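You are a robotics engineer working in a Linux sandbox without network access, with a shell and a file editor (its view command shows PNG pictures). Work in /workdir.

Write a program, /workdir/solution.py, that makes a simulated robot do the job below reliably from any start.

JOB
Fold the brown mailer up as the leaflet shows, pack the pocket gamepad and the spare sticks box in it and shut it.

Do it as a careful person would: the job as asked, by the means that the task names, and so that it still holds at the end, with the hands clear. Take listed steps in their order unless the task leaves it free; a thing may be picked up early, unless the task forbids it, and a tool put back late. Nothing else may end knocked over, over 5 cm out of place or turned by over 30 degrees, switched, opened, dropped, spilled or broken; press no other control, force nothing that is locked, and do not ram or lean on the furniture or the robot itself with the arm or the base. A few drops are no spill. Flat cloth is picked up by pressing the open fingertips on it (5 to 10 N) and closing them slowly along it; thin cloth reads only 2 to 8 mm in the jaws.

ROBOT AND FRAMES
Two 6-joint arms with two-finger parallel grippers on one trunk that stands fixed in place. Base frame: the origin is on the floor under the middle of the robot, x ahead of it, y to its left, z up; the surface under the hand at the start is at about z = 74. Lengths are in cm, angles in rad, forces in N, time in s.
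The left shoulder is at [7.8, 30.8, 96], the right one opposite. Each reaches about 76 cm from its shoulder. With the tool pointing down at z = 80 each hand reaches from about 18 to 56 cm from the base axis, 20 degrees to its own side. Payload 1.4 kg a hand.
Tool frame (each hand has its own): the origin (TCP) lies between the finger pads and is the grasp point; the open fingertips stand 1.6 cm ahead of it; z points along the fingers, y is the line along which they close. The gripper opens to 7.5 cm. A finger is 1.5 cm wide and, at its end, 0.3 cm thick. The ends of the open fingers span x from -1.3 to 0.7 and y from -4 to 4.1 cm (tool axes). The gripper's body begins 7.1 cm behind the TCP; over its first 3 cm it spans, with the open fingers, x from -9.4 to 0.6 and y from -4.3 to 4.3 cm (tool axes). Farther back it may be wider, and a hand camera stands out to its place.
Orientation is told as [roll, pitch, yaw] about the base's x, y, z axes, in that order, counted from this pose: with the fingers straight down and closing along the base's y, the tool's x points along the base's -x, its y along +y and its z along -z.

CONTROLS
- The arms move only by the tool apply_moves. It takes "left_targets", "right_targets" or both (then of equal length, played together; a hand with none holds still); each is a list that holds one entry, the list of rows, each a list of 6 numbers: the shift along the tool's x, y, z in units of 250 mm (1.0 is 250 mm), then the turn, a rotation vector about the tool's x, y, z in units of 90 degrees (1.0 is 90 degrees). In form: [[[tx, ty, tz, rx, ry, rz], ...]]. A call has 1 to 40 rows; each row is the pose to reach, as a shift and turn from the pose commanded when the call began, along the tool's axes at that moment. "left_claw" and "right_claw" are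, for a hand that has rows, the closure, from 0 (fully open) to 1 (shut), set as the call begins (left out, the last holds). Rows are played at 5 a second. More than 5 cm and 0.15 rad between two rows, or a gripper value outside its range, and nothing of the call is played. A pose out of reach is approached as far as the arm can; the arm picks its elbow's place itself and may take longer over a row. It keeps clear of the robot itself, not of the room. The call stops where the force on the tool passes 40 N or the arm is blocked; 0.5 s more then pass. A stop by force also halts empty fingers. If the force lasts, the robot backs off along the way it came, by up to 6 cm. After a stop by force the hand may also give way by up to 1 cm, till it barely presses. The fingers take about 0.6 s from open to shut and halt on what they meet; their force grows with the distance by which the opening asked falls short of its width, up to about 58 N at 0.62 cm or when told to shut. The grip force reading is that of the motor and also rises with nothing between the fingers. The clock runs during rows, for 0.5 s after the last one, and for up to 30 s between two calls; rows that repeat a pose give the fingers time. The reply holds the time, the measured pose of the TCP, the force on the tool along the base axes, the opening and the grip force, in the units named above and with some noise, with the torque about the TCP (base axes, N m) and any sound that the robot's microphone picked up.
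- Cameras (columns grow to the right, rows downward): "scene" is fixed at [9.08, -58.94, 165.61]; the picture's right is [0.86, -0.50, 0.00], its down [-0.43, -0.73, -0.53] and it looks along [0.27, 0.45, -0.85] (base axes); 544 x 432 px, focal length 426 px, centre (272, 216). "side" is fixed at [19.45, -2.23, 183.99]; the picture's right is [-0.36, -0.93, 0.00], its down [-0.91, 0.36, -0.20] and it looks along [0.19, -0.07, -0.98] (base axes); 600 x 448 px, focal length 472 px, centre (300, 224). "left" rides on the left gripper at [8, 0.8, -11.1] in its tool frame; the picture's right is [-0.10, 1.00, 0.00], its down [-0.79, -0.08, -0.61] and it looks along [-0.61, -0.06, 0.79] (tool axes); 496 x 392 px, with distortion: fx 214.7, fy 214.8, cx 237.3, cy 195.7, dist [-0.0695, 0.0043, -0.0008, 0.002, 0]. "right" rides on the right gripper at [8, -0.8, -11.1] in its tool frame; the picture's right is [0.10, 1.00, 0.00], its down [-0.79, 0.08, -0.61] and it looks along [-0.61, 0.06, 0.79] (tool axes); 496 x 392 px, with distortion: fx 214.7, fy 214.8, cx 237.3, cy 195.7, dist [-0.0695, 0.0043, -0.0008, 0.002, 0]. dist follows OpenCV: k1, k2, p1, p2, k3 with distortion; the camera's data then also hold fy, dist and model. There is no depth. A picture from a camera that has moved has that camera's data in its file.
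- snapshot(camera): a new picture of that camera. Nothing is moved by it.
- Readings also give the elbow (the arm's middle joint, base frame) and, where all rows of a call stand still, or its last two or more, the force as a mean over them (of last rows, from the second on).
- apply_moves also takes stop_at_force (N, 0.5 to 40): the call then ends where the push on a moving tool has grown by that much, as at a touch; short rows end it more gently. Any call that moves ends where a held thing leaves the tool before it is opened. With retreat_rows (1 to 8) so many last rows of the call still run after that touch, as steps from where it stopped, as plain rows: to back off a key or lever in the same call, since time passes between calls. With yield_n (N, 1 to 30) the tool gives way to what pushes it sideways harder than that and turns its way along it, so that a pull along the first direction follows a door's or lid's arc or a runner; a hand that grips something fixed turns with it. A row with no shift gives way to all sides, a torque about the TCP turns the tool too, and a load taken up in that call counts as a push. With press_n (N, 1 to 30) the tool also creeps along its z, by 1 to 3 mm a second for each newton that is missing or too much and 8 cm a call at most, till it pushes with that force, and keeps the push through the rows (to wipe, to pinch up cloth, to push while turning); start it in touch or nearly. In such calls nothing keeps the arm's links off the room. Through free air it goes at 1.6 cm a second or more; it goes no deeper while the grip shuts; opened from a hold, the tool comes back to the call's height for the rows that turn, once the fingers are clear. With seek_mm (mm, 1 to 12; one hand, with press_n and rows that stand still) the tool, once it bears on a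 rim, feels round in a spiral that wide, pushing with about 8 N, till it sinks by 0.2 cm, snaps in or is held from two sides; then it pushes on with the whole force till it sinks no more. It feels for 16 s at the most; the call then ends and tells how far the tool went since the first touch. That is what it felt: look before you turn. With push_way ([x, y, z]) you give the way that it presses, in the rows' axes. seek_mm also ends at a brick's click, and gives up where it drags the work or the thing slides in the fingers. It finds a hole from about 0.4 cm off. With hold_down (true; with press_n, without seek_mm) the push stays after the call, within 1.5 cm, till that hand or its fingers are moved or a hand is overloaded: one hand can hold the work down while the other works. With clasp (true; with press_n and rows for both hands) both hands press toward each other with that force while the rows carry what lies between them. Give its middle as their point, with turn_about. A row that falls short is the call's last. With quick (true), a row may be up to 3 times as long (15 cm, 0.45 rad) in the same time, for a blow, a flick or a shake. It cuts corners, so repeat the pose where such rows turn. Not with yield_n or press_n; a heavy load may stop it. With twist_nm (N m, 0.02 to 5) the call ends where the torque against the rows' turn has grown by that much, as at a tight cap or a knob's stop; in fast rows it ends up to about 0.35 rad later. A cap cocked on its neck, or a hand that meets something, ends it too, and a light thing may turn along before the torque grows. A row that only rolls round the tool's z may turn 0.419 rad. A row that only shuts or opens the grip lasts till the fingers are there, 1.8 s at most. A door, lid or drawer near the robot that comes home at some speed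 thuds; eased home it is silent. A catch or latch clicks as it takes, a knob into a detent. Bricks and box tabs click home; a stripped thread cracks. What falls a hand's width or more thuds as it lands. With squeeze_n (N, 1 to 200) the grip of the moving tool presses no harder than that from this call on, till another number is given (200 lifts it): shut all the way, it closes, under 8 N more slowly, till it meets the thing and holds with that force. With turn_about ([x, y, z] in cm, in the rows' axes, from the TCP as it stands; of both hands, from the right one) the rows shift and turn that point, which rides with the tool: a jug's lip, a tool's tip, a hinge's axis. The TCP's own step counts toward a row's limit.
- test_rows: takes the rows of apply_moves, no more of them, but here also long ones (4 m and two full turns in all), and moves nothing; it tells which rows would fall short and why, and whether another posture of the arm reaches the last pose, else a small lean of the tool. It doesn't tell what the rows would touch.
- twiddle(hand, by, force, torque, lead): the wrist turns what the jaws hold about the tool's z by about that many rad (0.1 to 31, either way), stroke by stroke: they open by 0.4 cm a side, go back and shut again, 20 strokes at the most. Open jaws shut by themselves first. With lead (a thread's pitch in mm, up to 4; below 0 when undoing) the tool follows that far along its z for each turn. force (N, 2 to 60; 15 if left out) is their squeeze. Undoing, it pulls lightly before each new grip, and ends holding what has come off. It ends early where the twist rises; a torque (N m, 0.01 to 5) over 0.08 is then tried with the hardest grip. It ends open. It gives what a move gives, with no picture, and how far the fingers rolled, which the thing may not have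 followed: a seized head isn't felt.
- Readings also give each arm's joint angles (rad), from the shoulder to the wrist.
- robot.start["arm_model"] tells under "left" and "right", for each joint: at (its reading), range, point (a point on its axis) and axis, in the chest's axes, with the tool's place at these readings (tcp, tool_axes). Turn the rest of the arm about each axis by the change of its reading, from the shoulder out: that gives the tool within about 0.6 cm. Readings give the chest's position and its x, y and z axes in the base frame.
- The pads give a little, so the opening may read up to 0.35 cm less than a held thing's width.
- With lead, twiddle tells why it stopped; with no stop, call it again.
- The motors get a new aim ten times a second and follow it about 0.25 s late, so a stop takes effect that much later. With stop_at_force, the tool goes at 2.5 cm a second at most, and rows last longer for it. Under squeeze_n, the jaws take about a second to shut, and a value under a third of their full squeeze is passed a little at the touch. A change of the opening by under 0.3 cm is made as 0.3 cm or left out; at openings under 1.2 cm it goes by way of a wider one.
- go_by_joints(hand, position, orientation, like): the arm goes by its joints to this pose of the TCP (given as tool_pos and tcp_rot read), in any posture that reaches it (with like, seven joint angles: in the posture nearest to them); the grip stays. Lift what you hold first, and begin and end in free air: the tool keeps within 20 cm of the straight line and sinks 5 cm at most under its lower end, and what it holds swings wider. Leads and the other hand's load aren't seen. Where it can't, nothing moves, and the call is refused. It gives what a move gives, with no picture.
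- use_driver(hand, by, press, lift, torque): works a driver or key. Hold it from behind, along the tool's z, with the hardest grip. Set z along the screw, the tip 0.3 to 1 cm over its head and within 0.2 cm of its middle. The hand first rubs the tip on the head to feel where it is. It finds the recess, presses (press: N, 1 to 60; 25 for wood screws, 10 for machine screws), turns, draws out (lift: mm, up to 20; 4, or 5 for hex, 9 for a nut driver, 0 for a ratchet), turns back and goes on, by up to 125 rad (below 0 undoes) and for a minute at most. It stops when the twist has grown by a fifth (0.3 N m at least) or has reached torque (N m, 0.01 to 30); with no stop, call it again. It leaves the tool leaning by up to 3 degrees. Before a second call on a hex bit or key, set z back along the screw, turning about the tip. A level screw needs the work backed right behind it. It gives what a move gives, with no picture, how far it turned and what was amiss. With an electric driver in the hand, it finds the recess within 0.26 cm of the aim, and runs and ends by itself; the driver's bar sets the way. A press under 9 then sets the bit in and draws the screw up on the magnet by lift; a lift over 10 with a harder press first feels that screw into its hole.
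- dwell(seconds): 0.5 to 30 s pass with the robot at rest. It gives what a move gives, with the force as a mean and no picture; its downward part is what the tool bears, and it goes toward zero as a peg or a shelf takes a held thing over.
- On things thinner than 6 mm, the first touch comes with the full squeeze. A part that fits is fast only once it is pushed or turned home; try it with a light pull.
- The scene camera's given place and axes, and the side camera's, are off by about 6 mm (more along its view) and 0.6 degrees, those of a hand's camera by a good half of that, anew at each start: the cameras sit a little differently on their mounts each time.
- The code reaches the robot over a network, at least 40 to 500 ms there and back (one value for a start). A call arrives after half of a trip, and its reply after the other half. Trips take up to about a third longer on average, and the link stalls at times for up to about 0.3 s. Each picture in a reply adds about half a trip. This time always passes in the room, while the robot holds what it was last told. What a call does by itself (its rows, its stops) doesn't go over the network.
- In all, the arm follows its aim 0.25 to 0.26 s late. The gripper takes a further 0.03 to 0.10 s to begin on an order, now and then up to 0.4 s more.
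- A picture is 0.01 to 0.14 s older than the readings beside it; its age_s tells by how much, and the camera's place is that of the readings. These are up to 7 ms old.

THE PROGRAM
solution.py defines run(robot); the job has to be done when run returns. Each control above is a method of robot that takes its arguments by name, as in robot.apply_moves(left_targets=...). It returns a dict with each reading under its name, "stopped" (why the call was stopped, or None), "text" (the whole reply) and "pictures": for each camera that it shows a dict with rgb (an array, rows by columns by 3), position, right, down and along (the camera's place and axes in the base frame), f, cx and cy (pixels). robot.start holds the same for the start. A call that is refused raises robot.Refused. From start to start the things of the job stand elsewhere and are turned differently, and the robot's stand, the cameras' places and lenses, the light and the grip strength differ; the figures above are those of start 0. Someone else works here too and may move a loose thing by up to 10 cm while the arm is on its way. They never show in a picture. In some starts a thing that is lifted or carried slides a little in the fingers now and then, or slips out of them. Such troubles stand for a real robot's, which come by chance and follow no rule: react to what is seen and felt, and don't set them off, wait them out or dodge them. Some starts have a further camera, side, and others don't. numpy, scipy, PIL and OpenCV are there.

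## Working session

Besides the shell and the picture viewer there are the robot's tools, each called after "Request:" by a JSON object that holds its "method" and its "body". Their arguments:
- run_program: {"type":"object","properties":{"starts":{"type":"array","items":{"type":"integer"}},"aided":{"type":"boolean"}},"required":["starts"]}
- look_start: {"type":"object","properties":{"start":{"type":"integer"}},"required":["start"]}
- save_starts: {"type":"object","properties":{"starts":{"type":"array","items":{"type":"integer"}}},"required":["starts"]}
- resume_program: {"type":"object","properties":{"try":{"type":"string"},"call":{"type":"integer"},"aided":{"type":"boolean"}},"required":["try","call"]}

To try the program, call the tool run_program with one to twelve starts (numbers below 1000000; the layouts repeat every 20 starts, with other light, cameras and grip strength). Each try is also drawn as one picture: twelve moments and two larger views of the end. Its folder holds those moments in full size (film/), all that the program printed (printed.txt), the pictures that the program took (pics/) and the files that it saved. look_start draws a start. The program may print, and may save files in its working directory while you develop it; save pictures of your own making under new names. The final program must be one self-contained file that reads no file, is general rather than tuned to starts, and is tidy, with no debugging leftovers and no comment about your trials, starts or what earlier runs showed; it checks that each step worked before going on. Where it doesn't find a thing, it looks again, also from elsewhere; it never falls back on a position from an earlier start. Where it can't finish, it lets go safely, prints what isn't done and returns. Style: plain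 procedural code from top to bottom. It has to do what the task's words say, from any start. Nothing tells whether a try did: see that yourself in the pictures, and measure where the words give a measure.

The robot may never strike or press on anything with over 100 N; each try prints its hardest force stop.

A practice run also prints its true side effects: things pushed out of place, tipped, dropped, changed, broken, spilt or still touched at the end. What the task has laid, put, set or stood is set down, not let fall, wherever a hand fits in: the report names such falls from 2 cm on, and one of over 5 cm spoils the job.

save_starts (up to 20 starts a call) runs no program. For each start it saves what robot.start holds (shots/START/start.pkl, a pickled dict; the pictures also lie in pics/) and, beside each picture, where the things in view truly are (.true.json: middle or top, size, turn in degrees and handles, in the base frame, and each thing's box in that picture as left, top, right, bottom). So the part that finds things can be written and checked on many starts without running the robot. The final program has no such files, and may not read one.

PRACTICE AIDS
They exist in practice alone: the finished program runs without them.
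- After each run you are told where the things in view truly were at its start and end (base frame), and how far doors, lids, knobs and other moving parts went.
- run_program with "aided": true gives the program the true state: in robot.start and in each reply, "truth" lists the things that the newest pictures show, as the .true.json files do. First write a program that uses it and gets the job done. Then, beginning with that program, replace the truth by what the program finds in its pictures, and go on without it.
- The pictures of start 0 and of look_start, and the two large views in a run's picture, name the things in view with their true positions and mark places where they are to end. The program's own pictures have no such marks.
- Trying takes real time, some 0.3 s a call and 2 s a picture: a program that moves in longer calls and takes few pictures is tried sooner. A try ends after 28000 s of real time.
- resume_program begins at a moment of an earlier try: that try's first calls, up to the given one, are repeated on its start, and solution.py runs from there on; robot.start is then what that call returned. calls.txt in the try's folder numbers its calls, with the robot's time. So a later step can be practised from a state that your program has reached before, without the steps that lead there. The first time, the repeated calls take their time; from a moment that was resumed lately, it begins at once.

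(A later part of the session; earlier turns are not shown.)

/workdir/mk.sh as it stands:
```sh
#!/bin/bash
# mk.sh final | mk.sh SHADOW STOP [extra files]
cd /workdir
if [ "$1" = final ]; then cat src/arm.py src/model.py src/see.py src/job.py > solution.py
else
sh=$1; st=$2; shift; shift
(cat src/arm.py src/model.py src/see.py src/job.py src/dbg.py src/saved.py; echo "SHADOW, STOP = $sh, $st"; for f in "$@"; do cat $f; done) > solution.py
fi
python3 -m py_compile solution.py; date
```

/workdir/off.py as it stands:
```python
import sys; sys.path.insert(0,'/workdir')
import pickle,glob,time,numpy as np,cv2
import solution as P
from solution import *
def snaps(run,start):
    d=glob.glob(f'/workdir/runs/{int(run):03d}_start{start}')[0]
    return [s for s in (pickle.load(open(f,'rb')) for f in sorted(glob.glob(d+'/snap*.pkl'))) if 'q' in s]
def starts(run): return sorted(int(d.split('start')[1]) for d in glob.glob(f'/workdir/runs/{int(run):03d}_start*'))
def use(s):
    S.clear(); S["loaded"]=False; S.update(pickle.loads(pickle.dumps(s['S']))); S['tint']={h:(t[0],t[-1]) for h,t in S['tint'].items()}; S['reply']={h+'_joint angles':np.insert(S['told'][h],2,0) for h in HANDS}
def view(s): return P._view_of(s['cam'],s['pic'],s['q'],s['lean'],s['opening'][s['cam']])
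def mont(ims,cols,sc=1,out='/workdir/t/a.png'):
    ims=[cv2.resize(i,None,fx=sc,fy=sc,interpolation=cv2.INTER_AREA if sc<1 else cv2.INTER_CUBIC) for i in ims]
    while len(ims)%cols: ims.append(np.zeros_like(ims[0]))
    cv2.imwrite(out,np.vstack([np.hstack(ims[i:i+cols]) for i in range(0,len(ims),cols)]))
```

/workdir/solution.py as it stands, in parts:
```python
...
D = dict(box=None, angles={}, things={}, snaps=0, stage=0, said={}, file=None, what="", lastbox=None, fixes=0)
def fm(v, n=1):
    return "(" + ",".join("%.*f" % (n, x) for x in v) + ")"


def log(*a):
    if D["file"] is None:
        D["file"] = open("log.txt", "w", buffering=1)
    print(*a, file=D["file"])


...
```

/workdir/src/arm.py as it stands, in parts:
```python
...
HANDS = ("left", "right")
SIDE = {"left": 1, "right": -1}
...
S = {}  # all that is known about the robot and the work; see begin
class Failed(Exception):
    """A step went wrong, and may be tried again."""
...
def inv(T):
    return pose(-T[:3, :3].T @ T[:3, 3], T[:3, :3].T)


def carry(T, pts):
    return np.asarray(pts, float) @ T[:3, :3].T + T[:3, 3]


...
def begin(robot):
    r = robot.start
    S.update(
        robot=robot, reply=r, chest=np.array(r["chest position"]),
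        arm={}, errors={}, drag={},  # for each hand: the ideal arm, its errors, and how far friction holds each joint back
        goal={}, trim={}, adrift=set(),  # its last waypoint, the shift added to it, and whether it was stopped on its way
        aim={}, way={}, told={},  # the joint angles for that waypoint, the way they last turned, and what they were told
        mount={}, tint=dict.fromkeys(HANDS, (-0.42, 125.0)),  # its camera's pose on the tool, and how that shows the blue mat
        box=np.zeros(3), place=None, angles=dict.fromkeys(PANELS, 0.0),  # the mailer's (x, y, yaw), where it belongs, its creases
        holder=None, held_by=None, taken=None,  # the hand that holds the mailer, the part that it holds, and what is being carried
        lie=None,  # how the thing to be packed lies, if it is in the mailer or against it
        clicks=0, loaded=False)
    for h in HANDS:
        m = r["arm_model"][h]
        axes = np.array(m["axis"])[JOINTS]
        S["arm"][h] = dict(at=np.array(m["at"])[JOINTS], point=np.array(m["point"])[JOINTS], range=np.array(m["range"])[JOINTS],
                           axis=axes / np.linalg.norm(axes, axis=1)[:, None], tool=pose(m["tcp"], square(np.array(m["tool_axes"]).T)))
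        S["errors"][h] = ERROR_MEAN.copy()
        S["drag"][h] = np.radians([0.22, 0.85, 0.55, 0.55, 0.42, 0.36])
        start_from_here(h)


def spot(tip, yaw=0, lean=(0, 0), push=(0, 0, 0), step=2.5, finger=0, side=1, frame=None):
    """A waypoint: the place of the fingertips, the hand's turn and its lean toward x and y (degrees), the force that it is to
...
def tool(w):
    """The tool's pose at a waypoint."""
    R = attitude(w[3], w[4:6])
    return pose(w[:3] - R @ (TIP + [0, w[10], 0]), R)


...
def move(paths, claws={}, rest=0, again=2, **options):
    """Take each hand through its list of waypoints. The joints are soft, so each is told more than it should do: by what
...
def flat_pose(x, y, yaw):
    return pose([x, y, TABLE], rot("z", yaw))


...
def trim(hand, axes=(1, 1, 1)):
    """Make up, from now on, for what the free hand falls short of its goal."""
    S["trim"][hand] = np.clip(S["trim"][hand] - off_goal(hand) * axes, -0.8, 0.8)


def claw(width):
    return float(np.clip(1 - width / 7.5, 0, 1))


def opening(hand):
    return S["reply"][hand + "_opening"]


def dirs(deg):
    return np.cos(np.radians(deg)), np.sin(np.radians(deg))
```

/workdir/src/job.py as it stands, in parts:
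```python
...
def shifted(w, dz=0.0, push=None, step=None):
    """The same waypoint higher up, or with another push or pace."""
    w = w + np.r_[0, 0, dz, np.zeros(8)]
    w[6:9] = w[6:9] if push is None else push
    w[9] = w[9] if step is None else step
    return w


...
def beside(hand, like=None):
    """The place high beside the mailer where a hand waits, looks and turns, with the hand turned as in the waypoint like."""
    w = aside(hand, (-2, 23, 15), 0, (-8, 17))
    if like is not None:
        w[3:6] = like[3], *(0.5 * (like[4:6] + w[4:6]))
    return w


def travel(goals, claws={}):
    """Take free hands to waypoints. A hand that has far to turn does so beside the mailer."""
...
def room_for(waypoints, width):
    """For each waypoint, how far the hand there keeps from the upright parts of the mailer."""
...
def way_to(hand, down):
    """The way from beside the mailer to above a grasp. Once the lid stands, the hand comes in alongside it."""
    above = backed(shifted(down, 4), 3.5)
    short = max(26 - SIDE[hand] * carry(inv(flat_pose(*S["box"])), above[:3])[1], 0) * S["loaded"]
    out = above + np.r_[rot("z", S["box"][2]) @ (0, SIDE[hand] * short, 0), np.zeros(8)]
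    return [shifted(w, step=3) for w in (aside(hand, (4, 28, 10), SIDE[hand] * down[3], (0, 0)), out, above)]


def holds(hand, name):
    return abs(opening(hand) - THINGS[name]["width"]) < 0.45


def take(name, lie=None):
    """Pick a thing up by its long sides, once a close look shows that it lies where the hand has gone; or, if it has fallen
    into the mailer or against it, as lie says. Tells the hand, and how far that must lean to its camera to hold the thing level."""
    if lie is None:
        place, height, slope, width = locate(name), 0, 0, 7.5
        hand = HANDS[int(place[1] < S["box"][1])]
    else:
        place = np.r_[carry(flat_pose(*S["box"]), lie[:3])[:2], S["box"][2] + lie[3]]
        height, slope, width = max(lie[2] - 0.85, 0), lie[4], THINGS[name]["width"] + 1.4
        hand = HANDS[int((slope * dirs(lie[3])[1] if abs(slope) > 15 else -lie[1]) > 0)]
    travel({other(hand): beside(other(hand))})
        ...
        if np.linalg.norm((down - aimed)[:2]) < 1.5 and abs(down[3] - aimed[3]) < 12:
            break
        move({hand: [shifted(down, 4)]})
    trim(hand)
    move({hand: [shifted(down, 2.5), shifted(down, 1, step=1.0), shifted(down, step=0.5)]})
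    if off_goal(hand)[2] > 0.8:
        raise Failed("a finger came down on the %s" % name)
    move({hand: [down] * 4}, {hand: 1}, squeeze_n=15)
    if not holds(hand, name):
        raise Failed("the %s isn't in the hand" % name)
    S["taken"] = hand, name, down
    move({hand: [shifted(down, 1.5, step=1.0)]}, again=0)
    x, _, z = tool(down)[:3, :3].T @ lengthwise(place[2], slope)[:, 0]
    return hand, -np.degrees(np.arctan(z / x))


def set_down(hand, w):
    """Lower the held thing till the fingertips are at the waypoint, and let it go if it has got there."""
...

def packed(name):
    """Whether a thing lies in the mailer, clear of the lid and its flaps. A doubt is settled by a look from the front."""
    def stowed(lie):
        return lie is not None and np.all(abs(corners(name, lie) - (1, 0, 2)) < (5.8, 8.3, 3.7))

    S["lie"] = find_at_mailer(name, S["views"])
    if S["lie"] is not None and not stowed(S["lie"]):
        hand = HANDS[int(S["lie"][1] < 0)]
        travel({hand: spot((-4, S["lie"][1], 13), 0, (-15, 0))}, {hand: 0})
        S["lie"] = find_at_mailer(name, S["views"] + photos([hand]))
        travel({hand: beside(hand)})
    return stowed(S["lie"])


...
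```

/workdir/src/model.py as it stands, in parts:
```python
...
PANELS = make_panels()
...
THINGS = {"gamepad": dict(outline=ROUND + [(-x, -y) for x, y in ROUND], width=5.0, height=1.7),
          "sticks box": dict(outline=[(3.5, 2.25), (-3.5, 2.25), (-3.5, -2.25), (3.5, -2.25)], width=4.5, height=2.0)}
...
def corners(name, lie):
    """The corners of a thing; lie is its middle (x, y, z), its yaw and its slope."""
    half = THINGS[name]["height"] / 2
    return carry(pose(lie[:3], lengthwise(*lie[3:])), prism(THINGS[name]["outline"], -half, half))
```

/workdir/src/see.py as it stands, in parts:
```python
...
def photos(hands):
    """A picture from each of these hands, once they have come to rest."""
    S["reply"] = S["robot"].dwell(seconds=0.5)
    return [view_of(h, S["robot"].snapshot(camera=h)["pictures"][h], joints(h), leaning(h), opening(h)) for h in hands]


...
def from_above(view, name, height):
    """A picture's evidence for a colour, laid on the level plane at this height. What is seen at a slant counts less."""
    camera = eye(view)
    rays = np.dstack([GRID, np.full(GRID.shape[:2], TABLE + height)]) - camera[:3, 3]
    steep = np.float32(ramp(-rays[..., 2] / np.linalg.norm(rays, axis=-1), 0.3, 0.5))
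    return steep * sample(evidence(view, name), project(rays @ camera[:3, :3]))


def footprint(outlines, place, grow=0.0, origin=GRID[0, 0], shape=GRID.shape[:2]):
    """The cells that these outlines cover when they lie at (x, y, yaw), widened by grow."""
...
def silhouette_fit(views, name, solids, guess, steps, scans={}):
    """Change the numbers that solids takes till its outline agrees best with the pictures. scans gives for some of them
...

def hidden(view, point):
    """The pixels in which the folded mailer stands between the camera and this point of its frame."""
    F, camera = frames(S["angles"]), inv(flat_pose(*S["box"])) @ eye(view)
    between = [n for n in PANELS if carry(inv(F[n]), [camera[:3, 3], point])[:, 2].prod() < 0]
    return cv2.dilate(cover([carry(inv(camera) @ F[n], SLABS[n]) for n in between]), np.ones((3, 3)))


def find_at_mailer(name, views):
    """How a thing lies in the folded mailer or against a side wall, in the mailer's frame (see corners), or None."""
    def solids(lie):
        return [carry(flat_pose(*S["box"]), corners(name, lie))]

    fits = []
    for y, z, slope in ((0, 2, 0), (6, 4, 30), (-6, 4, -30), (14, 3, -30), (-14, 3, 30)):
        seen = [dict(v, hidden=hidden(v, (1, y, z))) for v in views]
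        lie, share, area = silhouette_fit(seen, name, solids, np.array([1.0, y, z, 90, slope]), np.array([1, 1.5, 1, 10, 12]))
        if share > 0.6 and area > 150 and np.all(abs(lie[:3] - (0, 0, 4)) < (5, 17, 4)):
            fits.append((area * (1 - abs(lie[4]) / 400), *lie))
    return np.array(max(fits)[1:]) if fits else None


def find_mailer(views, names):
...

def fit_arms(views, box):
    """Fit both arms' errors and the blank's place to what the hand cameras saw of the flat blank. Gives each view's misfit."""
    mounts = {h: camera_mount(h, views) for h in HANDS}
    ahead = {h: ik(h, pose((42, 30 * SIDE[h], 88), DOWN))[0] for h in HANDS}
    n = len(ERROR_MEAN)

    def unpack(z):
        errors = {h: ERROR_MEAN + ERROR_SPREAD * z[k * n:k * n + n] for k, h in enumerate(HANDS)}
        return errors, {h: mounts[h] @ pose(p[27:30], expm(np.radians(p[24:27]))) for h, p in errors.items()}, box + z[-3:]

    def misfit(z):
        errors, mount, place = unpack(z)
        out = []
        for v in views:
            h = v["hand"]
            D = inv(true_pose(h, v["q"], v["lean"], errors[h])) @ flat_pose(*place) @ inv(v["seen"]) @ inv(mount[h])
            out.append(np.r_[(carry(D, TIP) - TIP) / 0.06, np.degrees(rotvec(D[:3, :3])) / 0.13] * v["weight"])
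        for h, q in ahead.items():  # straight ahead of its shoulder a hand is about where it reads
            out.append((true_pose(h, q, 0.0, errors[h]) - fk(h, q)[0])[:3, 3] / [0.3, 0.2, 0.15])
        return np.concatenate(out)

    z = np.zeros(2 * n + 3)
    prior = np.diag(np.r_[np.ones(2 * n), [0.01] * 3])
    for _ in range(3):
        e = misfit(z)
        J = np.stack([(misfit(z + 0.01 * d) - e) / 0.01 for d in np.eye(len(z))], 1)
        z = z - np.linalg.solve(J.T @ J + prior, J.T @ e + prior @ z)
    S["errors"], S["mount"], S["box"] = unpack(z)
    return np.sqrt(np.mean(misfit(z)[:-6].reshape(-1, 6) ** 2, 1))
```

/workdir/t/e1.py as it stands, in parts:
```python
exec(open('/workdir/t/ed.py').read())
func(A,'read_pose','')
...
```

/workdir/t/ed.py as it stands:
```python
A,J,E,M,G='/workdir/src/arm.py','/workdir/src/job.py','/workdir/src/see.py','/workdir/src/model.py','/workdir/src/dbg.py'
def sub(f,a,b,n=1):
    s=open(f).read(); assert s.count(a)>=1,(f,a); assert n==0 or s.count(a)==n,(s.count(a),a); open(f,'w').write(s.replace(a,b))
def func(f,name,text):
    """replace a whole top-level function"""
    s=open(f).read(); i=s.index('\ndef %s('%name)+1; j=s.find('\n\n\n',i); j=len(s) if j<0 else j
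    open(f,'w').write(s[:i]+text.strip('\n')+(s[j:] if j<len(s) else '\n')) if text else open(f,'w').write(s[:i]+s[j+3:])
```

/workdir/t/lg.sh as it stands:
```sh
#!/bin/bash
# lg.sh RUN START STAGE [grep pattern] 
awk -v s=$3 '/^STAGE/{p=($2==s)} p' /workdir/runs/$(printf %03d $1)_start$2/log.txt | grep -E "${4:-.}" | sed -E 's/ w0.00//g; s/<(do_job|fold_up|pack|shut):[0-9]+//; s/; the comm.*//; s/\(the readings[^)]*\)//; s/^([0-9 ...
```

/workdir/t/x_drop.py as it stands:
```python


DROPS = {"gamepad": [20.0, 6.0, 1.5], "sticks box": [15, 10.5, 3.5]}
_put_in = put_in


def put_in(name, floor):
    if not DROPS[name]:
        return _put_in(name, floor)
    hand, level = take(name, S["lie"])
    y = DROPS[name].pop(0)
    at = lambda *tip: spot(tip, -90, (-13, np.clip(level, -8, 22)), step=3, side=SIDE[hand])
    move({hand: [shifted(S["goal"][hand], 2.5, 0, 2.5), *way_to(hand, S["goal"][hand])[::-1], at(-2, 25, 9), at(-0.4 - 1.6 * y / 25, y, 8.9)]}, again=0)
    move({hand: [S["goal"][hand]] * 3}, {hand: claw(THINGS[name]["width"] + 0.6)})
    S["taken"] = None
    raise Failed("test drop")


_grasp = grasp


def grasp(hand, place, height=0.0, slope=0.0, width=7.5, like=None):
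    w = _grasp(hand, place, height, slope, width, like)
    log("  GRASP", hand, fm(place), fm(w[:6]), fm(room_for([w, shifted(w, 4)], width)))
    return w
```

```bash
cd /workdir && python3 - <<'E'
exec(open('/workdir/t/ed.py').read())
sub(A,'''        lie=None,  # how the thing to be packed lies, if it is in the mailer or against it
''','')
sub(E,'''def hidden(view, point):''','''def at_mouth(name, views):
    """How much of the folded mailer's mouth shows a thing to some camera, and how much to all, as where it sticks out; in cm2."""
    mouth = footprint([PANELS["floor"][3]], S["box"])
    seen = np.array([from_above(v, name, 6.8)[mouth] > 0.3 for v in views])
    return seen.any(0).sum() / 4, seen.all(0).sum() / 4


def hidden(view, point):''')
func(E,'find_at_mailer','''
def find_at_mailer(name, views):
    """How a thing lies that sticks out of the folded mailer or leans on it, in the mailer's frame (see corners), or None."""
    def solids(lie):
        return [carry(flat_pose(*S["box"]), corners(name, lie))]

    fits = []
    for y, slope in ((0, 80), (5, 30), (-5, -30), (8, 80), (-8, -80), (14, -30), (-14, 30)):
        seen = [dict(v, hidden=hidden(v, (0, y, 4))) for v in views]
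        lie, share, area = silhouette_fit(seen, name, solids, np.array([0.0, y, 4, 90, slope]), np.array([1, 1.5, 1, 10, 12]))
        if share > 0.6 and np.all(abs(lie[:3] - (0, 0, 5)) < (5, 17, 5)):
            fits.append((area, *lie))
    return np.array(max(fits)[1:]) if fits else None
''')
func(J,'packed','''
def packed(name):
    """Whether the last pictures show a thing in the mailer, and all of it below the rim."""
    seen, sticking_out = at_mouth(name, S["views"])
    return seen > 12 and sticking_out < 3
''')
sub(J,'''def put_in(name, floor):''','''def fallen(name):
    """How a thing lies that has fallen on the mailer's rim, with the help of a look from the front; None if it hasn't."""
    if at_mouth(name, S["views"])[0] <= 12:
        return None
    travel({"left": spot((-4, 0, 13), 0, (-15, 0))}, {"left": 0})
    lie = find_at_mailer(name, S["views"] + photos(["left"]))
    travel({"left": beside("left")})
    return lie


def put_in(name, floor):''')
sub(J,'take(name, S["lie"])','take(name, fallen(name))')
sub(J,'''or, if it has fallen
    into the mailer or against it, as lie says. Tells the hand, and how far that must lean to its camera to hold the thing level."""''',
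'''or, if it has fallen
    on the mailer, as lie says. Tells the hand, and how far that must lean toward its camera to hold the thing level."""''')
sub(J,'''    if not holds(hand, name):
        raise Failed("the %s isn't in the hand" % name)
''','''    if abs(opening(hand) - THINGS[name]["height"]) < 0.4:
        across = tool(down)[:2, 1] * -np.sign(tool(down)[0, 1])
        move({hand: [shifted(down, 1.5), shifted(down, 0.8) + np.r_[np.zeros(4), 36 * across, np.zeros(5)]]}, again=0)
        raise Failed("the %s stood on its side and has been laid over" % name)
    if not holds(hand, name):
        raise Failed("the %s isn't in the hand" % name)
''')
sub(G,'''def fit_arms(views, box):''','''_at_mouth = at_mouth


def at_mouth(name, views):
    r = _at_mouth(name, views)
    t = D["things"].get(name)
    log("  MOUTH", name, fm(r), "" if t is None else "true " + fm(np.r_[carry(inv(flat_pose(*S["box"])), t[:3]), (t[3] - S["box"][2]) % 180, t[4]]))
    return r


def fit_arms(views, box):''')
E
sed -i 's/take(name, S\["lie"\])/take(name, fallen(name))/' t/x_drop.py
./mk.sh 0 99 t/x_drop.py
cat > t/fm2.py <<'E'
import sys; sys.path.insert(0,'/workdir')
from off import *
from multiprocessing import Pool
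def one(a):
    run,st=a; out=[]
    sn=snaps(run,st)
    for i,s in enumerate(sn[:-1]):
        if s['who'].startswith('look') and s['cam']=='left' and sn[i+1]['cam']=='right' and sn[i+1]['t']==s['t'] and (s['what'].startswith('pack') or s['what'].startswith('let go')):
            use(sn[i+2] if i+2<len(sn) else s); S['loaded']=True
            vs=[view(s),view(sn[i+1])]
            b=sn[i+1]['box']; S['box']=b[[0,1,3]]
            for name in THINGS:
                if name=='gamepad' and s['what']=='pack the sticks box': continue
                if name!='gamepad' and s['what']=='pack the gamepad' and run>78: continue
                r=P._at_mouth(name,vs)
                t=sn[i+1]['things'].get(name)
                if t is None: continue
                tr=np.r_[carry(inv(flat_pose(*S['box'])),t[:3]),(t[3]-b[3])%180,t[4]]
                out.append('%s%s'%(name[0],P.fm(r,0))+(' true %s;'%P.fm(tr,0) if run>78 else ''))
    return '%d/%d '%(run,st)+' '.join(out)
if __name__=='__main__':
    with Pool(2) as p:
        for o in p.map(one,[(int(run),st) for run in sys.argv[1:] for st in starts(run)]): print(o)
E
OMP_NUM_THREADS=1 python3 t/fm2.py 74 77 80 81
```

```text
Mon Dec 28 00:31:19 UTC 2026
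74/20 g(0,0) s(0,0) g(67,0) s(0,0) s(56,0)
74/22 g(0,0) s(0,0) g(70,0) s(0,0) s(58,0)
74/25 g(0,0) s(0,0) g(69,0) s(0,0) s(60,0)
74/27 g(0,0) s(0,0) g(69,0) s(0,0) s(57,0)
74/29 g(0,0) s(0,0) g(71,0) s(0,0) s(58,0)
74/35 g(0,0) s(0,0) g(70,0) s(0,0) s(59,0)
74/36 g(0,0) s(0,0) g(65,0) s(0,0) s(0,0) s(0,0) s(0,0) s(0,0) s(0,0) s(0,0)
74/37 g(0,0) s(0,0) g(65,0) s(0,0) s(58,0)
77/21 g(0,0) s(0,0) g(65,0) s(0,0) s(59,0)
77/23 g(0,0) s(0,0) g(65,0) s(0,0) s(57,0)
77/24 g(0,0) s(0,0) g(67,0) s(0,0) s(58,0)
77/26 g(1,0) s(0,0) g(66,0) s(0,0) s(56,0)
77/28 g(0,0) s(0,0) g(65,0) s(0,0) s(56,0)
77/30 g(0,0) s(1,0) g(70,0) s(1,0) s(0,0) s(58,0)
77/31 g(0,0) s(0,0) g(67,0) s(0,0) s(57,0)
77/32 g(0,0) s(0,0) g(68,0) s(0,0) s(58,0)
77/33 g(0,0) s(0,0) g(70,0) s(0,0) s(55,0)
77/34 g(2,0) s(0,0) g(70,0) s(0,0) s(57,0)
77/38 g(0,0) s(0,0) g(71,0) s(0,0) s(55,0)
77/39 g(0,0) s(0,0) g(70,0) s(0,0) s(56,0)
80/21 g(0,0) true (14,30,1,108,0); g(4,0) true (-1,17,1,91,0); g(2,0) true (-1,17,1,90,0); g(81,21) true (-1,5,4,90,35); g(82,18) true (-0,-4,4,84,35); g(62,0) true (-1,3,1,92,0); g(2,0) true (2,16,1,78,0); g(2,0) true (-1,16,1,99,0); g(0,0) true (-1,16,1,99,0); g(70,0) true (1,1,1,92,0); s(2,0) true (1,-18,1,100,180); s(40,12) true (1,-8,4,104,90); s(40,11) true (1,-8,4,104,90); s(39,11) true (1,-8,4,104,90); s(40,11) true (1,-8,4,104,90); s(47,14) true (-1,7,5,144,92);
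81/34 g(2,0) true (8,27,1,110,0); g(0,0) true (-7,21,1,118,0); g(81,21) true (-1,5,4,90,35); g(67,0) true (-0,-1,1,88,0); s(0,0) true (1,-16,2,93,90); s(0,0) true (2,-16,2,101,90); s(0,0) true (-0,-16,1,107,0); s(0,0) true (1,-13,4,95,90); s(1,0) true (0,-15,1,106,0); s(0,0) true (-1,-14,1,90,0); s(0,0) true (-1,-14,1,90,0); s(39,0) true (3,-1,2,90,32); s(38,0) true (3,-1,2,90,32); s(38,0) true (3,-1,2,90,32);
```

```bash
cd /workdir && sed -i 's/^DROPS = .*/DROPS = {"gamepad": [7.0, 3.3], "sticks box": [15, 8.5]}/' t/x_drop.py && ./mk.sh 0 99 t/x_drop.py
```

```text
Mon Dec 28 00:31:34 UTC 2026
```

Request:
{"method": "resume_program", "body": {"try": "077_start34", "call": 303, "aided": true}}

```text
start 34: the program ran to its end; ended at 883 s after 223 calls; force stops 0; side effects: pk pad was dropped, not set down; pk spares was dropped, not set down; pocket gamepad was let fall 7 cm into its place; spare sticks box was let fall 7 cm into its place; picture: runs/082_start34/film.png
truly, at the start (base frame, cm): brown mailer middle [32.4, 6.5, 74.1], turned -100.0 degrees; pocket gamepad middle [48.9, 26.4, 74.8], turned -73.0 degrees; brown mailer inside top [32.8, 6.5, 74.3], turned -100.0 degrees; spare sticks box middle [49.4, -21.7, 75.0], turned -83.0 degrees; battery cell middle [46.3, -44.4, 74.9], turned -90.0 degrees; battery cell middle [50.3, -44.4, 74.9], turned -90.0 degrees; inner parts tray middle [51.5, -44.4, 74.4], turned -90.0 degrees; speaker middle [53.7, -44.4, 74.9], turned -90.0 degrees; lower shell middle [48.1, -62.0, 75.8], turned -90.0 degrees; rumble motor middle [57.1, -41.8, 75.4], turned -90.0 degrees; rumble motor middle [57.1, -47.0, 75.4], turned -90.0 degrees; brown mailer right inner wall middle [29.1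, -13.1, 74.1], turned to 0.0 degrees (shut 90.0, open 0.0); brown mailer left inner wall middle [35.7, 26.2, 74.1], turned to 0.0 degrees (shut 90.0, open 0.0); brown mailer left wall top middle [35.1, 22.8, 74.1], turned to 0.0 degrees (shut 90.0, open 0.0); brown mailer left front ear middle [25.8, 19.8, 74.1], turned to -0.0 degrees (shut 90.0, open 0.0); brown mailer right wall top middle [29.7, -9.7, 74.1], turned to 0.0 degrees (shut 90.0, open 0.0)
truly, at the end (base frame, cm): brown mailer middle [38.3, -0.1, 74.1], turned -90.0 degrees; pocket gamepad middle [37.7, -3.0, 75.1], turned -88.0 degrees; brown mailer inside top [38.7, -0.1, 74.3], turned -90.0 degrees; spare sticks box middle [40.2, -13.4, 77.5], turned -75.0 degrees; brown mailer left lid wing middle [43.9, 10.9, 86.0], turned to 0.1 degrees (shut 90.0, open 0.0); brown mailer right lid wing middle [43.9, -11.1, 86.0], turned to 0.0 degrees (shut 90.0, open 0.0); brown mailer left wall top middle [38.3, 9.4, 80.5], turned to 81.1 degrees (shut 90.0, open 0.0); brown mailer right wall top middle [38.3, -9.6, 80.5], turned to 81.6 degrees (shut 90.0, open 0.0); brown mailer left outer wall middle [38.3, 9.7, 77.3], turned to 89.6 degrees (shut 90.0, open 0.0); brown mailer left inner wall middle [38.3, 9.0, 77.5], turned to 98.2 degrees (shut 90.0, open 0.0); brown mailer right outer wall middle [38.3, -10.0, 77.3], turned to 89.6 degrees (shut 90.0, open 0.0); brown mailer right inner wall middle [38.3, -9.2, 77.5], turned to 97.7 degrees (shut 90.0, open 0.0); brown mailer tuck flap middle [43.8, -0.1, 94.2], turned to -0.0 degrees (shut 90.0, open 0.0); brown mailer lid middle [43.9, -0.1, 85.9], turned to 0.8 degrees (shut 90.0, open 0.0); brown mailer front wall middle [32.6, -0.1, 77.3],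 turned to 89.4 degrees (shut 90.0, open 0.0); brown mailer back wall middle [44.0, -0.1, 77.3], turned to 90.0 degrees (shut 90.0, open 0.0)
truly, parts that move: brown mailer right inner wall turns from 90 (shut) to 0 (open) degrees: 0 at the start, 0 to 98.3 on the way, 97.7 at the end; brown mailer left inner wall turns from 90 (shut) to 0 (open) degrees: 0 at the start, 0 to 98.2 on the way, 98.2 at the end; brown mailer left wall top turns from 90 (shut) to 0 (open) degrees: 0 at the start, 0 to 81.1 on the way, 81.1 at the end; brown mailer left front ear turns from 90 (shut) to 0 (open) degrees: -0 at the start, -0 to 89.5 on the way, 89.5 at the end; brown mailer right wall top turns from 90 (shut) to 0 (open) degrees: 0 at the start, 0 to 81.6 on the way, 81.6 at the end; brown mailer right lid wing turns from 90 (shut) to 0 (open) degrees: 0.3 at the start, -0 to 0.4 on the way, 0 at the end; brown mailer left lid wing turns from 90 (shut) to 0 (open) degrees: 0.6 at the start, 0.1 to 0.6 on the way, 0.1 at the end; brown mailer right outer wall turns from 90 (shut) to 0 (open) degrees: 89.6 at the start, 89.6 to 90.3 on the way, 89.6 at the end
pack the gamepad: test drop; trying again
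pack the gamepad: test drop; trying again
stage 15 pack the gamepad took 2
pack the sticks box: test drop; trying again
pack the sticks box: test drop; trying again
pack the sticks box: the right hand can't get at [ 42. -10.]; trying again
pack the sticks box: the sticks box has gone; trying again
stage 16 re-placed
pack the sticks box: the sticks box has gone; trying again
pack the sticks box: the sticks box has gone; trying again
pack the sticks box: the sticks box has gone; trying again
pack the sticks box: the sticks box has gone; trying again
Stopped: couldn't pack the sticks box. Still to do: pack it, shut it.
```

```bash
cd /workdir; (W=150 t/lg.sh 82 34 15 "MOUTH|LIE|GRASP|BOX|GAM|STI|NESTED"; W=150 t/lg.sh 82 34 16 "MOUTH|LIE|GRASP|BOX|GAM|STI|NESTED"; W=150 t/lg.sh 82 34 20 "shut_lid|LOOK|TRY" | head -40) | head -110
```

```text
 MOUTH gamepad (2.2,.0) true (8.7,27.2,.8,109.1,.0)
 MOUTH gamepad (2.2,.0) true (8.7,27.2,.8,109.1,.0)
 GRASP left (49.0,26.6,106.0) (49.0,26.6,74.5,-74.0,0,-.0) (2.7,2.7)
 GRASP left (48.8,26.7,107.7) (48.8,26.7,74.5,-72.3,0,-.0) (2.7,2.7)
12 take:959<put_in:1760 GAM(48.7,26.5,75.9,-73.0,1.0) | l(8.1,27.6,1.5) off(-.4,.1,-.4) F(0,0,-2) w4.96 
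13 put_in:1763 GAM(38.3,6.3,83.2,-93.0,13.0) | l(-1.3,7.0,8.7) off(-.5,.0,-.2) F(-3,5,-1) w4.96 
14 put_in:1764 GAM(38.2,4.4,78.5,-93.0,36.0) | l(-1.2,6.9,8.8) off(-.3,-.1,-.1) F(-2,2,0) w5.56 
 MOUTH gamepad (81.5,21.0) true (-1.3,4.8,4.5,89.4,36.0)
 MOUTH gamepad (81.5,21.0) true (-1.3,4.8,4.5,89.4,36.0)
 LIE gamepad [3, 4, 5] (-1.1,5.0,4.4,90.6,36.0) true (-1.3,4.8,4.5,89.4,36.0)
 GRASP right (38.3,4.6,88.2) (38.3,4.6,78.1,90.1,-6.4,-42.6) (-.2,1.4)
32 take:959<put_in:1760 GAM(37.9,4.1,79.8,-93.0,36.0) | r(-1.6,4.6,5.1) off(-.5,-.4,-.5) F(0,0,-2) w5.12 
33 put_in:1763 GAM(38.0,-3.6,83.4,-97.0,8.0) | r(-1.0,-3.3,8.8) off(-.4,.0,-.1) F(-3,-4,0) w5.12 
34 put_in:1764 GAM(38.3,-3.5,75.1,-91.0,.0) | r(-.9,-3.2,8.8) off(-.2,.1,-.1) F(-1,-2,0) w5.60 
 MOUTH gamepad (63.0,.0) true (-.7,-2.9,1.1,91.4,.0)
 MOUTH sticks box (.0,.0) true (12.5,-23.1,1.0,104.4,.0)
 MOUTH sticks box (.0,.0) true (12.5,-23.1,1.0,104.4,.0)
 GRASP right (50.9,-24.2,102.3) (50.9,-24.2,74.5,102.3,0,-.0) (1.5,1.5)
 GRASP right (50.7,-24.1,102.2) (50.7,-24.1,74.5,102.2,0,-.0) (1.4,1.4)
54 take:959<put_in:1760 STI(50.7,-24.2,76.7,-78.0,.0) | r(12.5,-22.7,1.7) off(-.1,.3,-.2) F(4,1,-3) w4.40 
55 put_in:1763 STI(36.7,-15.9,83.9,-93.0,13.0) | r(-1.5,-15.0,8.9) off(-.2,0,.0) F(-2,-4,0) w4.40 
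56 put_in:1764 STI(42.3,-16.2,75.0,-93.0,180.0) | r(-1.6,-15.0,8.9) off(-.2,.0,.0) F(-1,-2,1) w5.12 
 MOUTH sticks box (.0,.0) true (3.7,-15.4,1.0,89.3,180.0)
 MOUTH sticks box (.0,.0) true (3.7,-15.4,1.0,89.3,180.0)
 GRASP right (42.5,-16.2,87.7) (42.5,-16.2,74.6,-92.3,-8.4,-3.2) (1.2,1.1)
 GRASP right (42.4,-16.3,87.4) (42.4,-16.3,74.6,-92.6,-8.4,-3.2) (1.2,1.2)
76 take:959<put_in:1760 STI(42.5,-16.2,76.6,-93.0,180.0) | r(4.0,-15.5,2.1) off(.2,0,-.0) F(0,1,-2) w4.56 
78 put_in:1763 BOX(39.1,.2,-1.0,.0) err(.1,-.9,-1.3) GAM(38.5,-2.7,75.1,-89.0,.0) STI(37.9,-9.4,83.6,88.0,160.0) | r(-.9,-8.5,9.1) off(.0,0,.2) F(-3,-
79 put_in:1764 STI(39.1,-11.4,77.5,92.0,90.0) | r(-.9,-8.5,9.1) off(.1,.0,.2) F(-1,-1,1) w5.04 
 MOUTH sticks box (.0,.0) true (0,-11.5,3.5,92.6,90.0)
 MOUTH sticks box (.0,.0) true (0,-11.5,3.5,92.6,90.0)
 GRASP right (38.9,-9.8,91.4) (38.9,-9.8,74.5,-88.6,-2.6,-1.6) (-.6,-.7)
94 take:938<put_in:1016 BOX(39.0,1.6,2.0,.0) err(.2,-1.5,-2.6) GAM(38.6,-1.3,75.1,-86.0,.0) | r(-.3,-9.9,4.3) off(-.1,.1,-.2) F(0,0,2) w7.44 
 GRASP right (40.4,-14.7,179.4) (40.4,-14.7,75.0,-.6,-30.1,-13.4) (.5,.9)
97 take:946<put_in:1016 STI(38.6,-12.2,77.6,-91.0,84.0) | r(1.0,-14.9,4.8) off(-.3,-.1,-.2) F(2,0,-2) w7.44 
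 MOUTH sticks box (.0,.0) true (-1.5,-13.3,3.5,86.8,90.0)
 MOUTH sticks box (.0,.0) true (-1.5,-13.3,3.5,86.8,90.0)
 GRASP right (37.8,-9.0,103.7) (37.8,-9.0,74.6,-76.3,-7.5,-5.0) (-.6,-.6)
118 take:938<put_in:1016 BOX(39.9,2.4,5.0,.0) err(-.7,-.9,-1.8) GAM(39.6,-.6,75.1,-83.0,.0) | r(-1.1,-9.7,5.9) off(.8,.8,1.3) F(-2,-3,8) w7.44 
 GRASP right (39.4,-14.4,110.4) (39.4,-14.4,74.5,-69.6,-5.4,-2.5) (1.6,1.3)
121 take:946<put_in:1016 BOX(40.3,-2.1,14.0,.0) err(-1.1,3.6,-10.8) GAM(40.5,-5.1,75.2,-74.0,.0) STI(39.6,-13.7,77.5,-76.0,89.0) | r(.7,-14.4,5.9) off
125 let_go:808<withdraw:1425 BOX(40.8,-1.8,16.0,.0) err(-1.6,3.3,-12.8) GAM(41.0,-4.8,75.1,-72.0,.0) STI(40.2,-13.4,77.5,89.0,90.0) | r(1.4,-13.9,6.1)
 NESTED bring the mailer within reach (40.7,-1.7,15.7)
141 hold:1209<draw_back:1216 BOX(40.8,-.9,16.0,2.0) err(.1,-.3,-.1) GAM(41.0,-3.8,75.5,-72.0,2.0) | l(5.4,8.8,11.9) off(-.3,.5,-.4) F(3,-2,-2) w0.24 
142 hold:1211<draw_back:1216 BOX(38.4,-.1,1.0,.0) err(-.2,-.3,-1.0) GAM(37.8,-3.0,75.2,-87.0,.0) | l(5.5,8.2,11.7) off(.0,.4,.2) F(-1,2,11) w0.24 
 MOUTH sticks box (.0,.0) true (1.7,-13.3,3.5,104.8,90.0)
 MOUTH sticks box (.0,.0) true (1.7,-13.3,3.5,104.8,90.0)
 GRASP right (40.9,-11.7,74.3) (40.9,-11.7,75.0,-105.7,.1,-33.0) (-.8,.3)
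 MOUTH sticks box (.0,.0) true (1.5,-13.2,3.5,104.0,90.0)
 MOUTH sticks box (.0,.0) true (1.5,-13.2,3.5,104.0,90.0)
 GRASP right (40.8,-11.6,75.8) (40.8,-11.6,75.0,-104.2,.6,-33.0) (-.7,.1)
 MOUTH sticks box (.0,.0) true (1.6,-13.2,3.5,104.4,90.0)
 MOUTH sticks box (.0,.0) true (1.6,-13.2,3.5,104.4,90.0)
 GRASP right (40.9,-11.6,73.9) (40.9,-11.6,75.0,-106.1,.3,-30.0) (-.8,.1)
 MOUTH sticks box (.0,.0) true (1.7,-13.2,3.5,104.8,90.0)
 MOUTH sticks box (.0,.0) true (1.7,-13.2,3.5,104.8,90.0)
 GRASP right (40.8,-11.5,78.0) (40.8,-11.5,75.0,-102.0,.1,-33.0) (-.6,.2)
 MOUTH sticks box (.0,.0) true (1.7,-13.2,3.5,104.8,90.0)
```

```bash
cd /workdir && python3 - <<'E'
exec(open('/workdir/t/ed.py').read())
func(J,'fallen','''
def fallen(name):
    """How a thing lies that has fallen on the mailer or on end beside it, judged with a look from the front; else None."""
    lie = find_at_mailer(name, S["views"])
    if lie is not None or at_mouth(name, S["views"])[0] > 12:
        hand = HANDS[int(lie is not None and lie[1] < 0)]
        travel({hand: spot((-4, 6, 13), 0, (-15, 0), side=SIDE[hand])}, {hand: 0})
        lie = find_at_mailer(name, S["views"] + photos([hand]))
        travel({hand: beside(hand)})
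    return lie if lie is not None and lie[2] > 2.4 else None
''')
func(J,'put_in','''
def put_in(name, floor):
    """Set a thing down lengthwise in the middle of the mailer, at this height. The hand leans away from the upright lid."""
    hand, level = take(name, fallen(name))
    lean = np.clip(level, -8, 22)
    high = 8.9 + np.max(THINGS[name]["outline"]) * abs(dirs(level - lean)[1])
    at = lambda *tip: spot(tip, -90, (-13, lean), step=3, side=SIDE[hand])
    move({hand: [shifted(S["goal"][hand], 2.5, 0, 2.5), *way_to(hand, S["goal"][hand])[::-1], at(-2, 25, high), at(-0.4, 0.7, high)]}, again=0)
    trim(hand)
    set_down(hand, at(1.2, 0.7, floor + 1.0))
''')
sub(E,'(8, 80), (-8, -80), (14, -30), (-14, 30))','(8, 80), (-8, -80), (13, -70), (-13, 70), (15, -30), (-15, 30))')
sub(E,'that sticks out of the folded mailer or leans on it,','that sticks out of the folded mailer or is right beside it,')
E
cat > t/x_drop.py <<'E'


DROPS = {"gamepad": [3.3], "sticks box": [10.5, 15, 7.5]}
_put_in = put_in


def put_in(name, floor):
    if not DROPS[name]:
        return _put_in(name, floor)
    hand, level = take(name, fallen(name))
    y = DROPS[name].pop(0)
    lean = np.clip(level, -8, 22)
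    high = 8.9 + np.max(THINGS[name]["outline"]) * abs(dirs(level - lean)[1])
    at = lambda *tip: spot(tip, -90, (-13, lean), step=3, side=SIDE[hand])
    move({hand: [shifted(S["goal"][hand], 2.5, 0, 2.5), *way_to(hand, S["goal"][hand])[::-1], at(-2, 25, high), at(-0.4 - 1.6 * y / 25, y, high)]}, again=0)
    move({hand: [S["goal"][hand]] * 3}, {hand: claw(THINGS[name]["width"] + 0.6)})
    S["taken"] = None
    raise Failed("test drop")


_grasp = grasp


def grasp(hand, place, height=0.0, slope=0.0, width=7.5, like=None):
    w = _grasp(hand, place, height, slope, width, like)
    log("  GRASP", hand, fm(place), fm(w[:6]), fm(room_for([w, shifted(w, 4)], width)))
    return w
E
./mk.sh 0 99 t/x_drop.py
```

```text
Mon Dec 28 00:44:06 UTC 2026
```

Request:
{"method": "resume_program", "body": {"try": "077_start34", "call": 303, "aided": true}}

```text
start 34: the program ran to its end; ended at 1324 s after 434 calls; force stops 0; side effects: pk pad was dropped, not set down; pocket gamepad was let fall 8 cm into its place; picture: runs/083_start34/film.png
truly, at the start (base frame, cm): brown mailer middle [32.4, 6.5, 74.1], turned -100.0 degrees; pocket gamepad middle [48.9, 26.4, 74.8], turned -73.0 degrees; brown mailer inside top [32.8, 6.5, 74.3], turned -100.0 degrees; spare sticks box middle [49.4, -21.7, 75.0], turned -83.0 degrees; battery cell middle [46.3, -44.4, 74.9], turned -90.0 degrees; battery cell middle [50.3, -44.4, 74.9], turned -90.0 degrees; inner parts tray middle [51.5, -44.4, 74.4], turned -90.0 degrees; speaker middle [53.7, -44.4, 74.9], turned -90.0 degrees; lower shell middle [48.1, -62.0, 75.8], turned -90.0 degrees; rumble motor middle [57.1, -41.8, 75.4], turned -90.0 degrees; rumble motor middle [57.1, -47.0, 75.4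], turned -90.0 degrees; brown mailer right inner wall middle [29.1, -13.1, 74.1], turned to 0.0 degrees (shut 90.0, open 0.0); brown mailer left inner wall middle [35.7, 26.2, 74.1], turned to 0.0 degrees (shut 90.0, open 0.0); brown mailer left wall top middle [35.1, 22.8, 74.1], turned to 0.0 degrees (shut 90.0, open 0.0); brown mailer left front ear middle [25.8, 19.8, 74.1], turned to -0.0 degrees (shut 90.0, open 0.0); brown mailer right wall top middle [29.7, -9.7, 74.1], turned to 0.0 degrees (shut 90.0, open 0.0)
truly, at the end (base frame, cm): brown mailer middle [46.5, 24.3, 74.1], turned -93.0 degrees; pocket gamepad middle [45.0, 26.6, 75.1], turned -101.0 degrees; spare sticks box middle [48.9, 23.4, 76.1], turned -101.0 degrees; brown mailer left wall top middle [46.9, 33.8, 80.5], turned to 81.5 degrees (shut 90.0, open 0.0); brown mailer left front ear middle [43.7, 34.0, 77.2], turned to 89.5 degrees (shut 90.0, open 0.0); brown mailer lid middle [46.6, 24.3, 80.2], turned to 91.5 degrees (shut 90.0, open 0.0); brown mailer left lid wing middle [47.0, 32.9, 77.9], turned to 91.7 degrees (shut 90.0, open 0.0); brown mailer left inner wall middle [46.9, 33.5, 77.5], turned to 97.8 degrees (shut 90.0, open 0.0); brown mailer front wall middle [40.8, 24.6, 77.3], turned to 89.7 degrees (shut 90.0, open 0.0); brown mailer tuck flap middle [41.1, 24.6, 77.2], turned to 88.1 degrees (shut 90.0, open 0.0); brown mailer left outer wall middle [46.9, 34.2, 77.3], turned to 89.6 degrees (shut 90.0, open 0.0); brown mailer back wall middle [52.1, 24.1, 77.3], turned to 90.7 degrees (shut 90.0, open 0.0); brown mailer right wall top middle [46.1, 14.8, 80.5], turned to 83.5 degrees (shut 90.0, open 0.0); brown mailer right lid wing middle [46.2, 15.7, 77.9], turned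 to 91.6 degrees (shut 90.0, open 0.0); brown mailer right inner wall middle [46.1, 15.2, 77.4], turned to 95.8 degrees (shut 90.0, open 0.0); brown mailer right outer wall middle [46.1, 14.5, 77.3], turned to 89.6 degrees (shut 90.0, open 0.0)
truly, parts that move: brown mailer right inner wall turns from 90 (shut) to 0 (open) degrees: 0 at the start, 0 to 98.3 on the way, 95.8 at the end; brown mailer left inner wall turns from 90 (shut) to 0 (open) degrees: 0 at the start, 0 to 98.2 on the way, 97.8 at the end; brown mailer left wall top turns from 90 (shut) to 0 (open) degrees: 0 at the start, 0 to 81.5 on the way, 81.5 at the end; brown mailer left front ear turns from 90 (shut) to 0 (open) degrees: -0 at the start, -0 to 89.5 on the way, 89.5 at the end; brown mailer right wall top turns from 90 (shut) to 0 (open) degrees: 0 at the start, 0 to 83.5 on the way, 83.5 at the end; brown mailer right lid wing turns from 90 (shut) to 0 (open) degrees: 0.3 at the start, -1.5 to 167.3 on the way, 91.6 at the end; brown mailer left lid wing turns from 90 (shut) to 0 (open) degrees: 0.6 at the start, -1.3 to 167.9 on the way, 91.7 at the end; brown mailer right outer wall turns from 90 (shut) to 0 (open) degrees: 89.6 at the start, 89.6 to 90.4 on the way, 89.6 at the end
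pack the gamepad: test drop; trying again
pack the sticks box: test drop; trying again
pack the sticks box: test drop; trying again
pack the sticks box: test drop; trying again
pack the sticks box: the sticks box didn't get to its place; trying again
stage 16 re-placed
pack the sticks box: the sticks box didn't get to its place; trying again
stage 16 re-placed
stage 16 pack the sticks box took 6
shut the lid: the hand hasn't got the card; trying again
shut the lid: the hand hasn't got the card; trying again
shut the lid: the hand hasn't got the card; trying again
shut the lid: the hand hasn't got the card; trying again
shut the lid: the hand hasn't got the card; trying again
shut the lid: the hand hasn't got the card; trying again
shut the lid: stopped in row 3 (right hand): the arm was blocked; the commanded pose is now the measured one; trying again
Stopped: couldn't shut the lid. Still to do: shut it.
```

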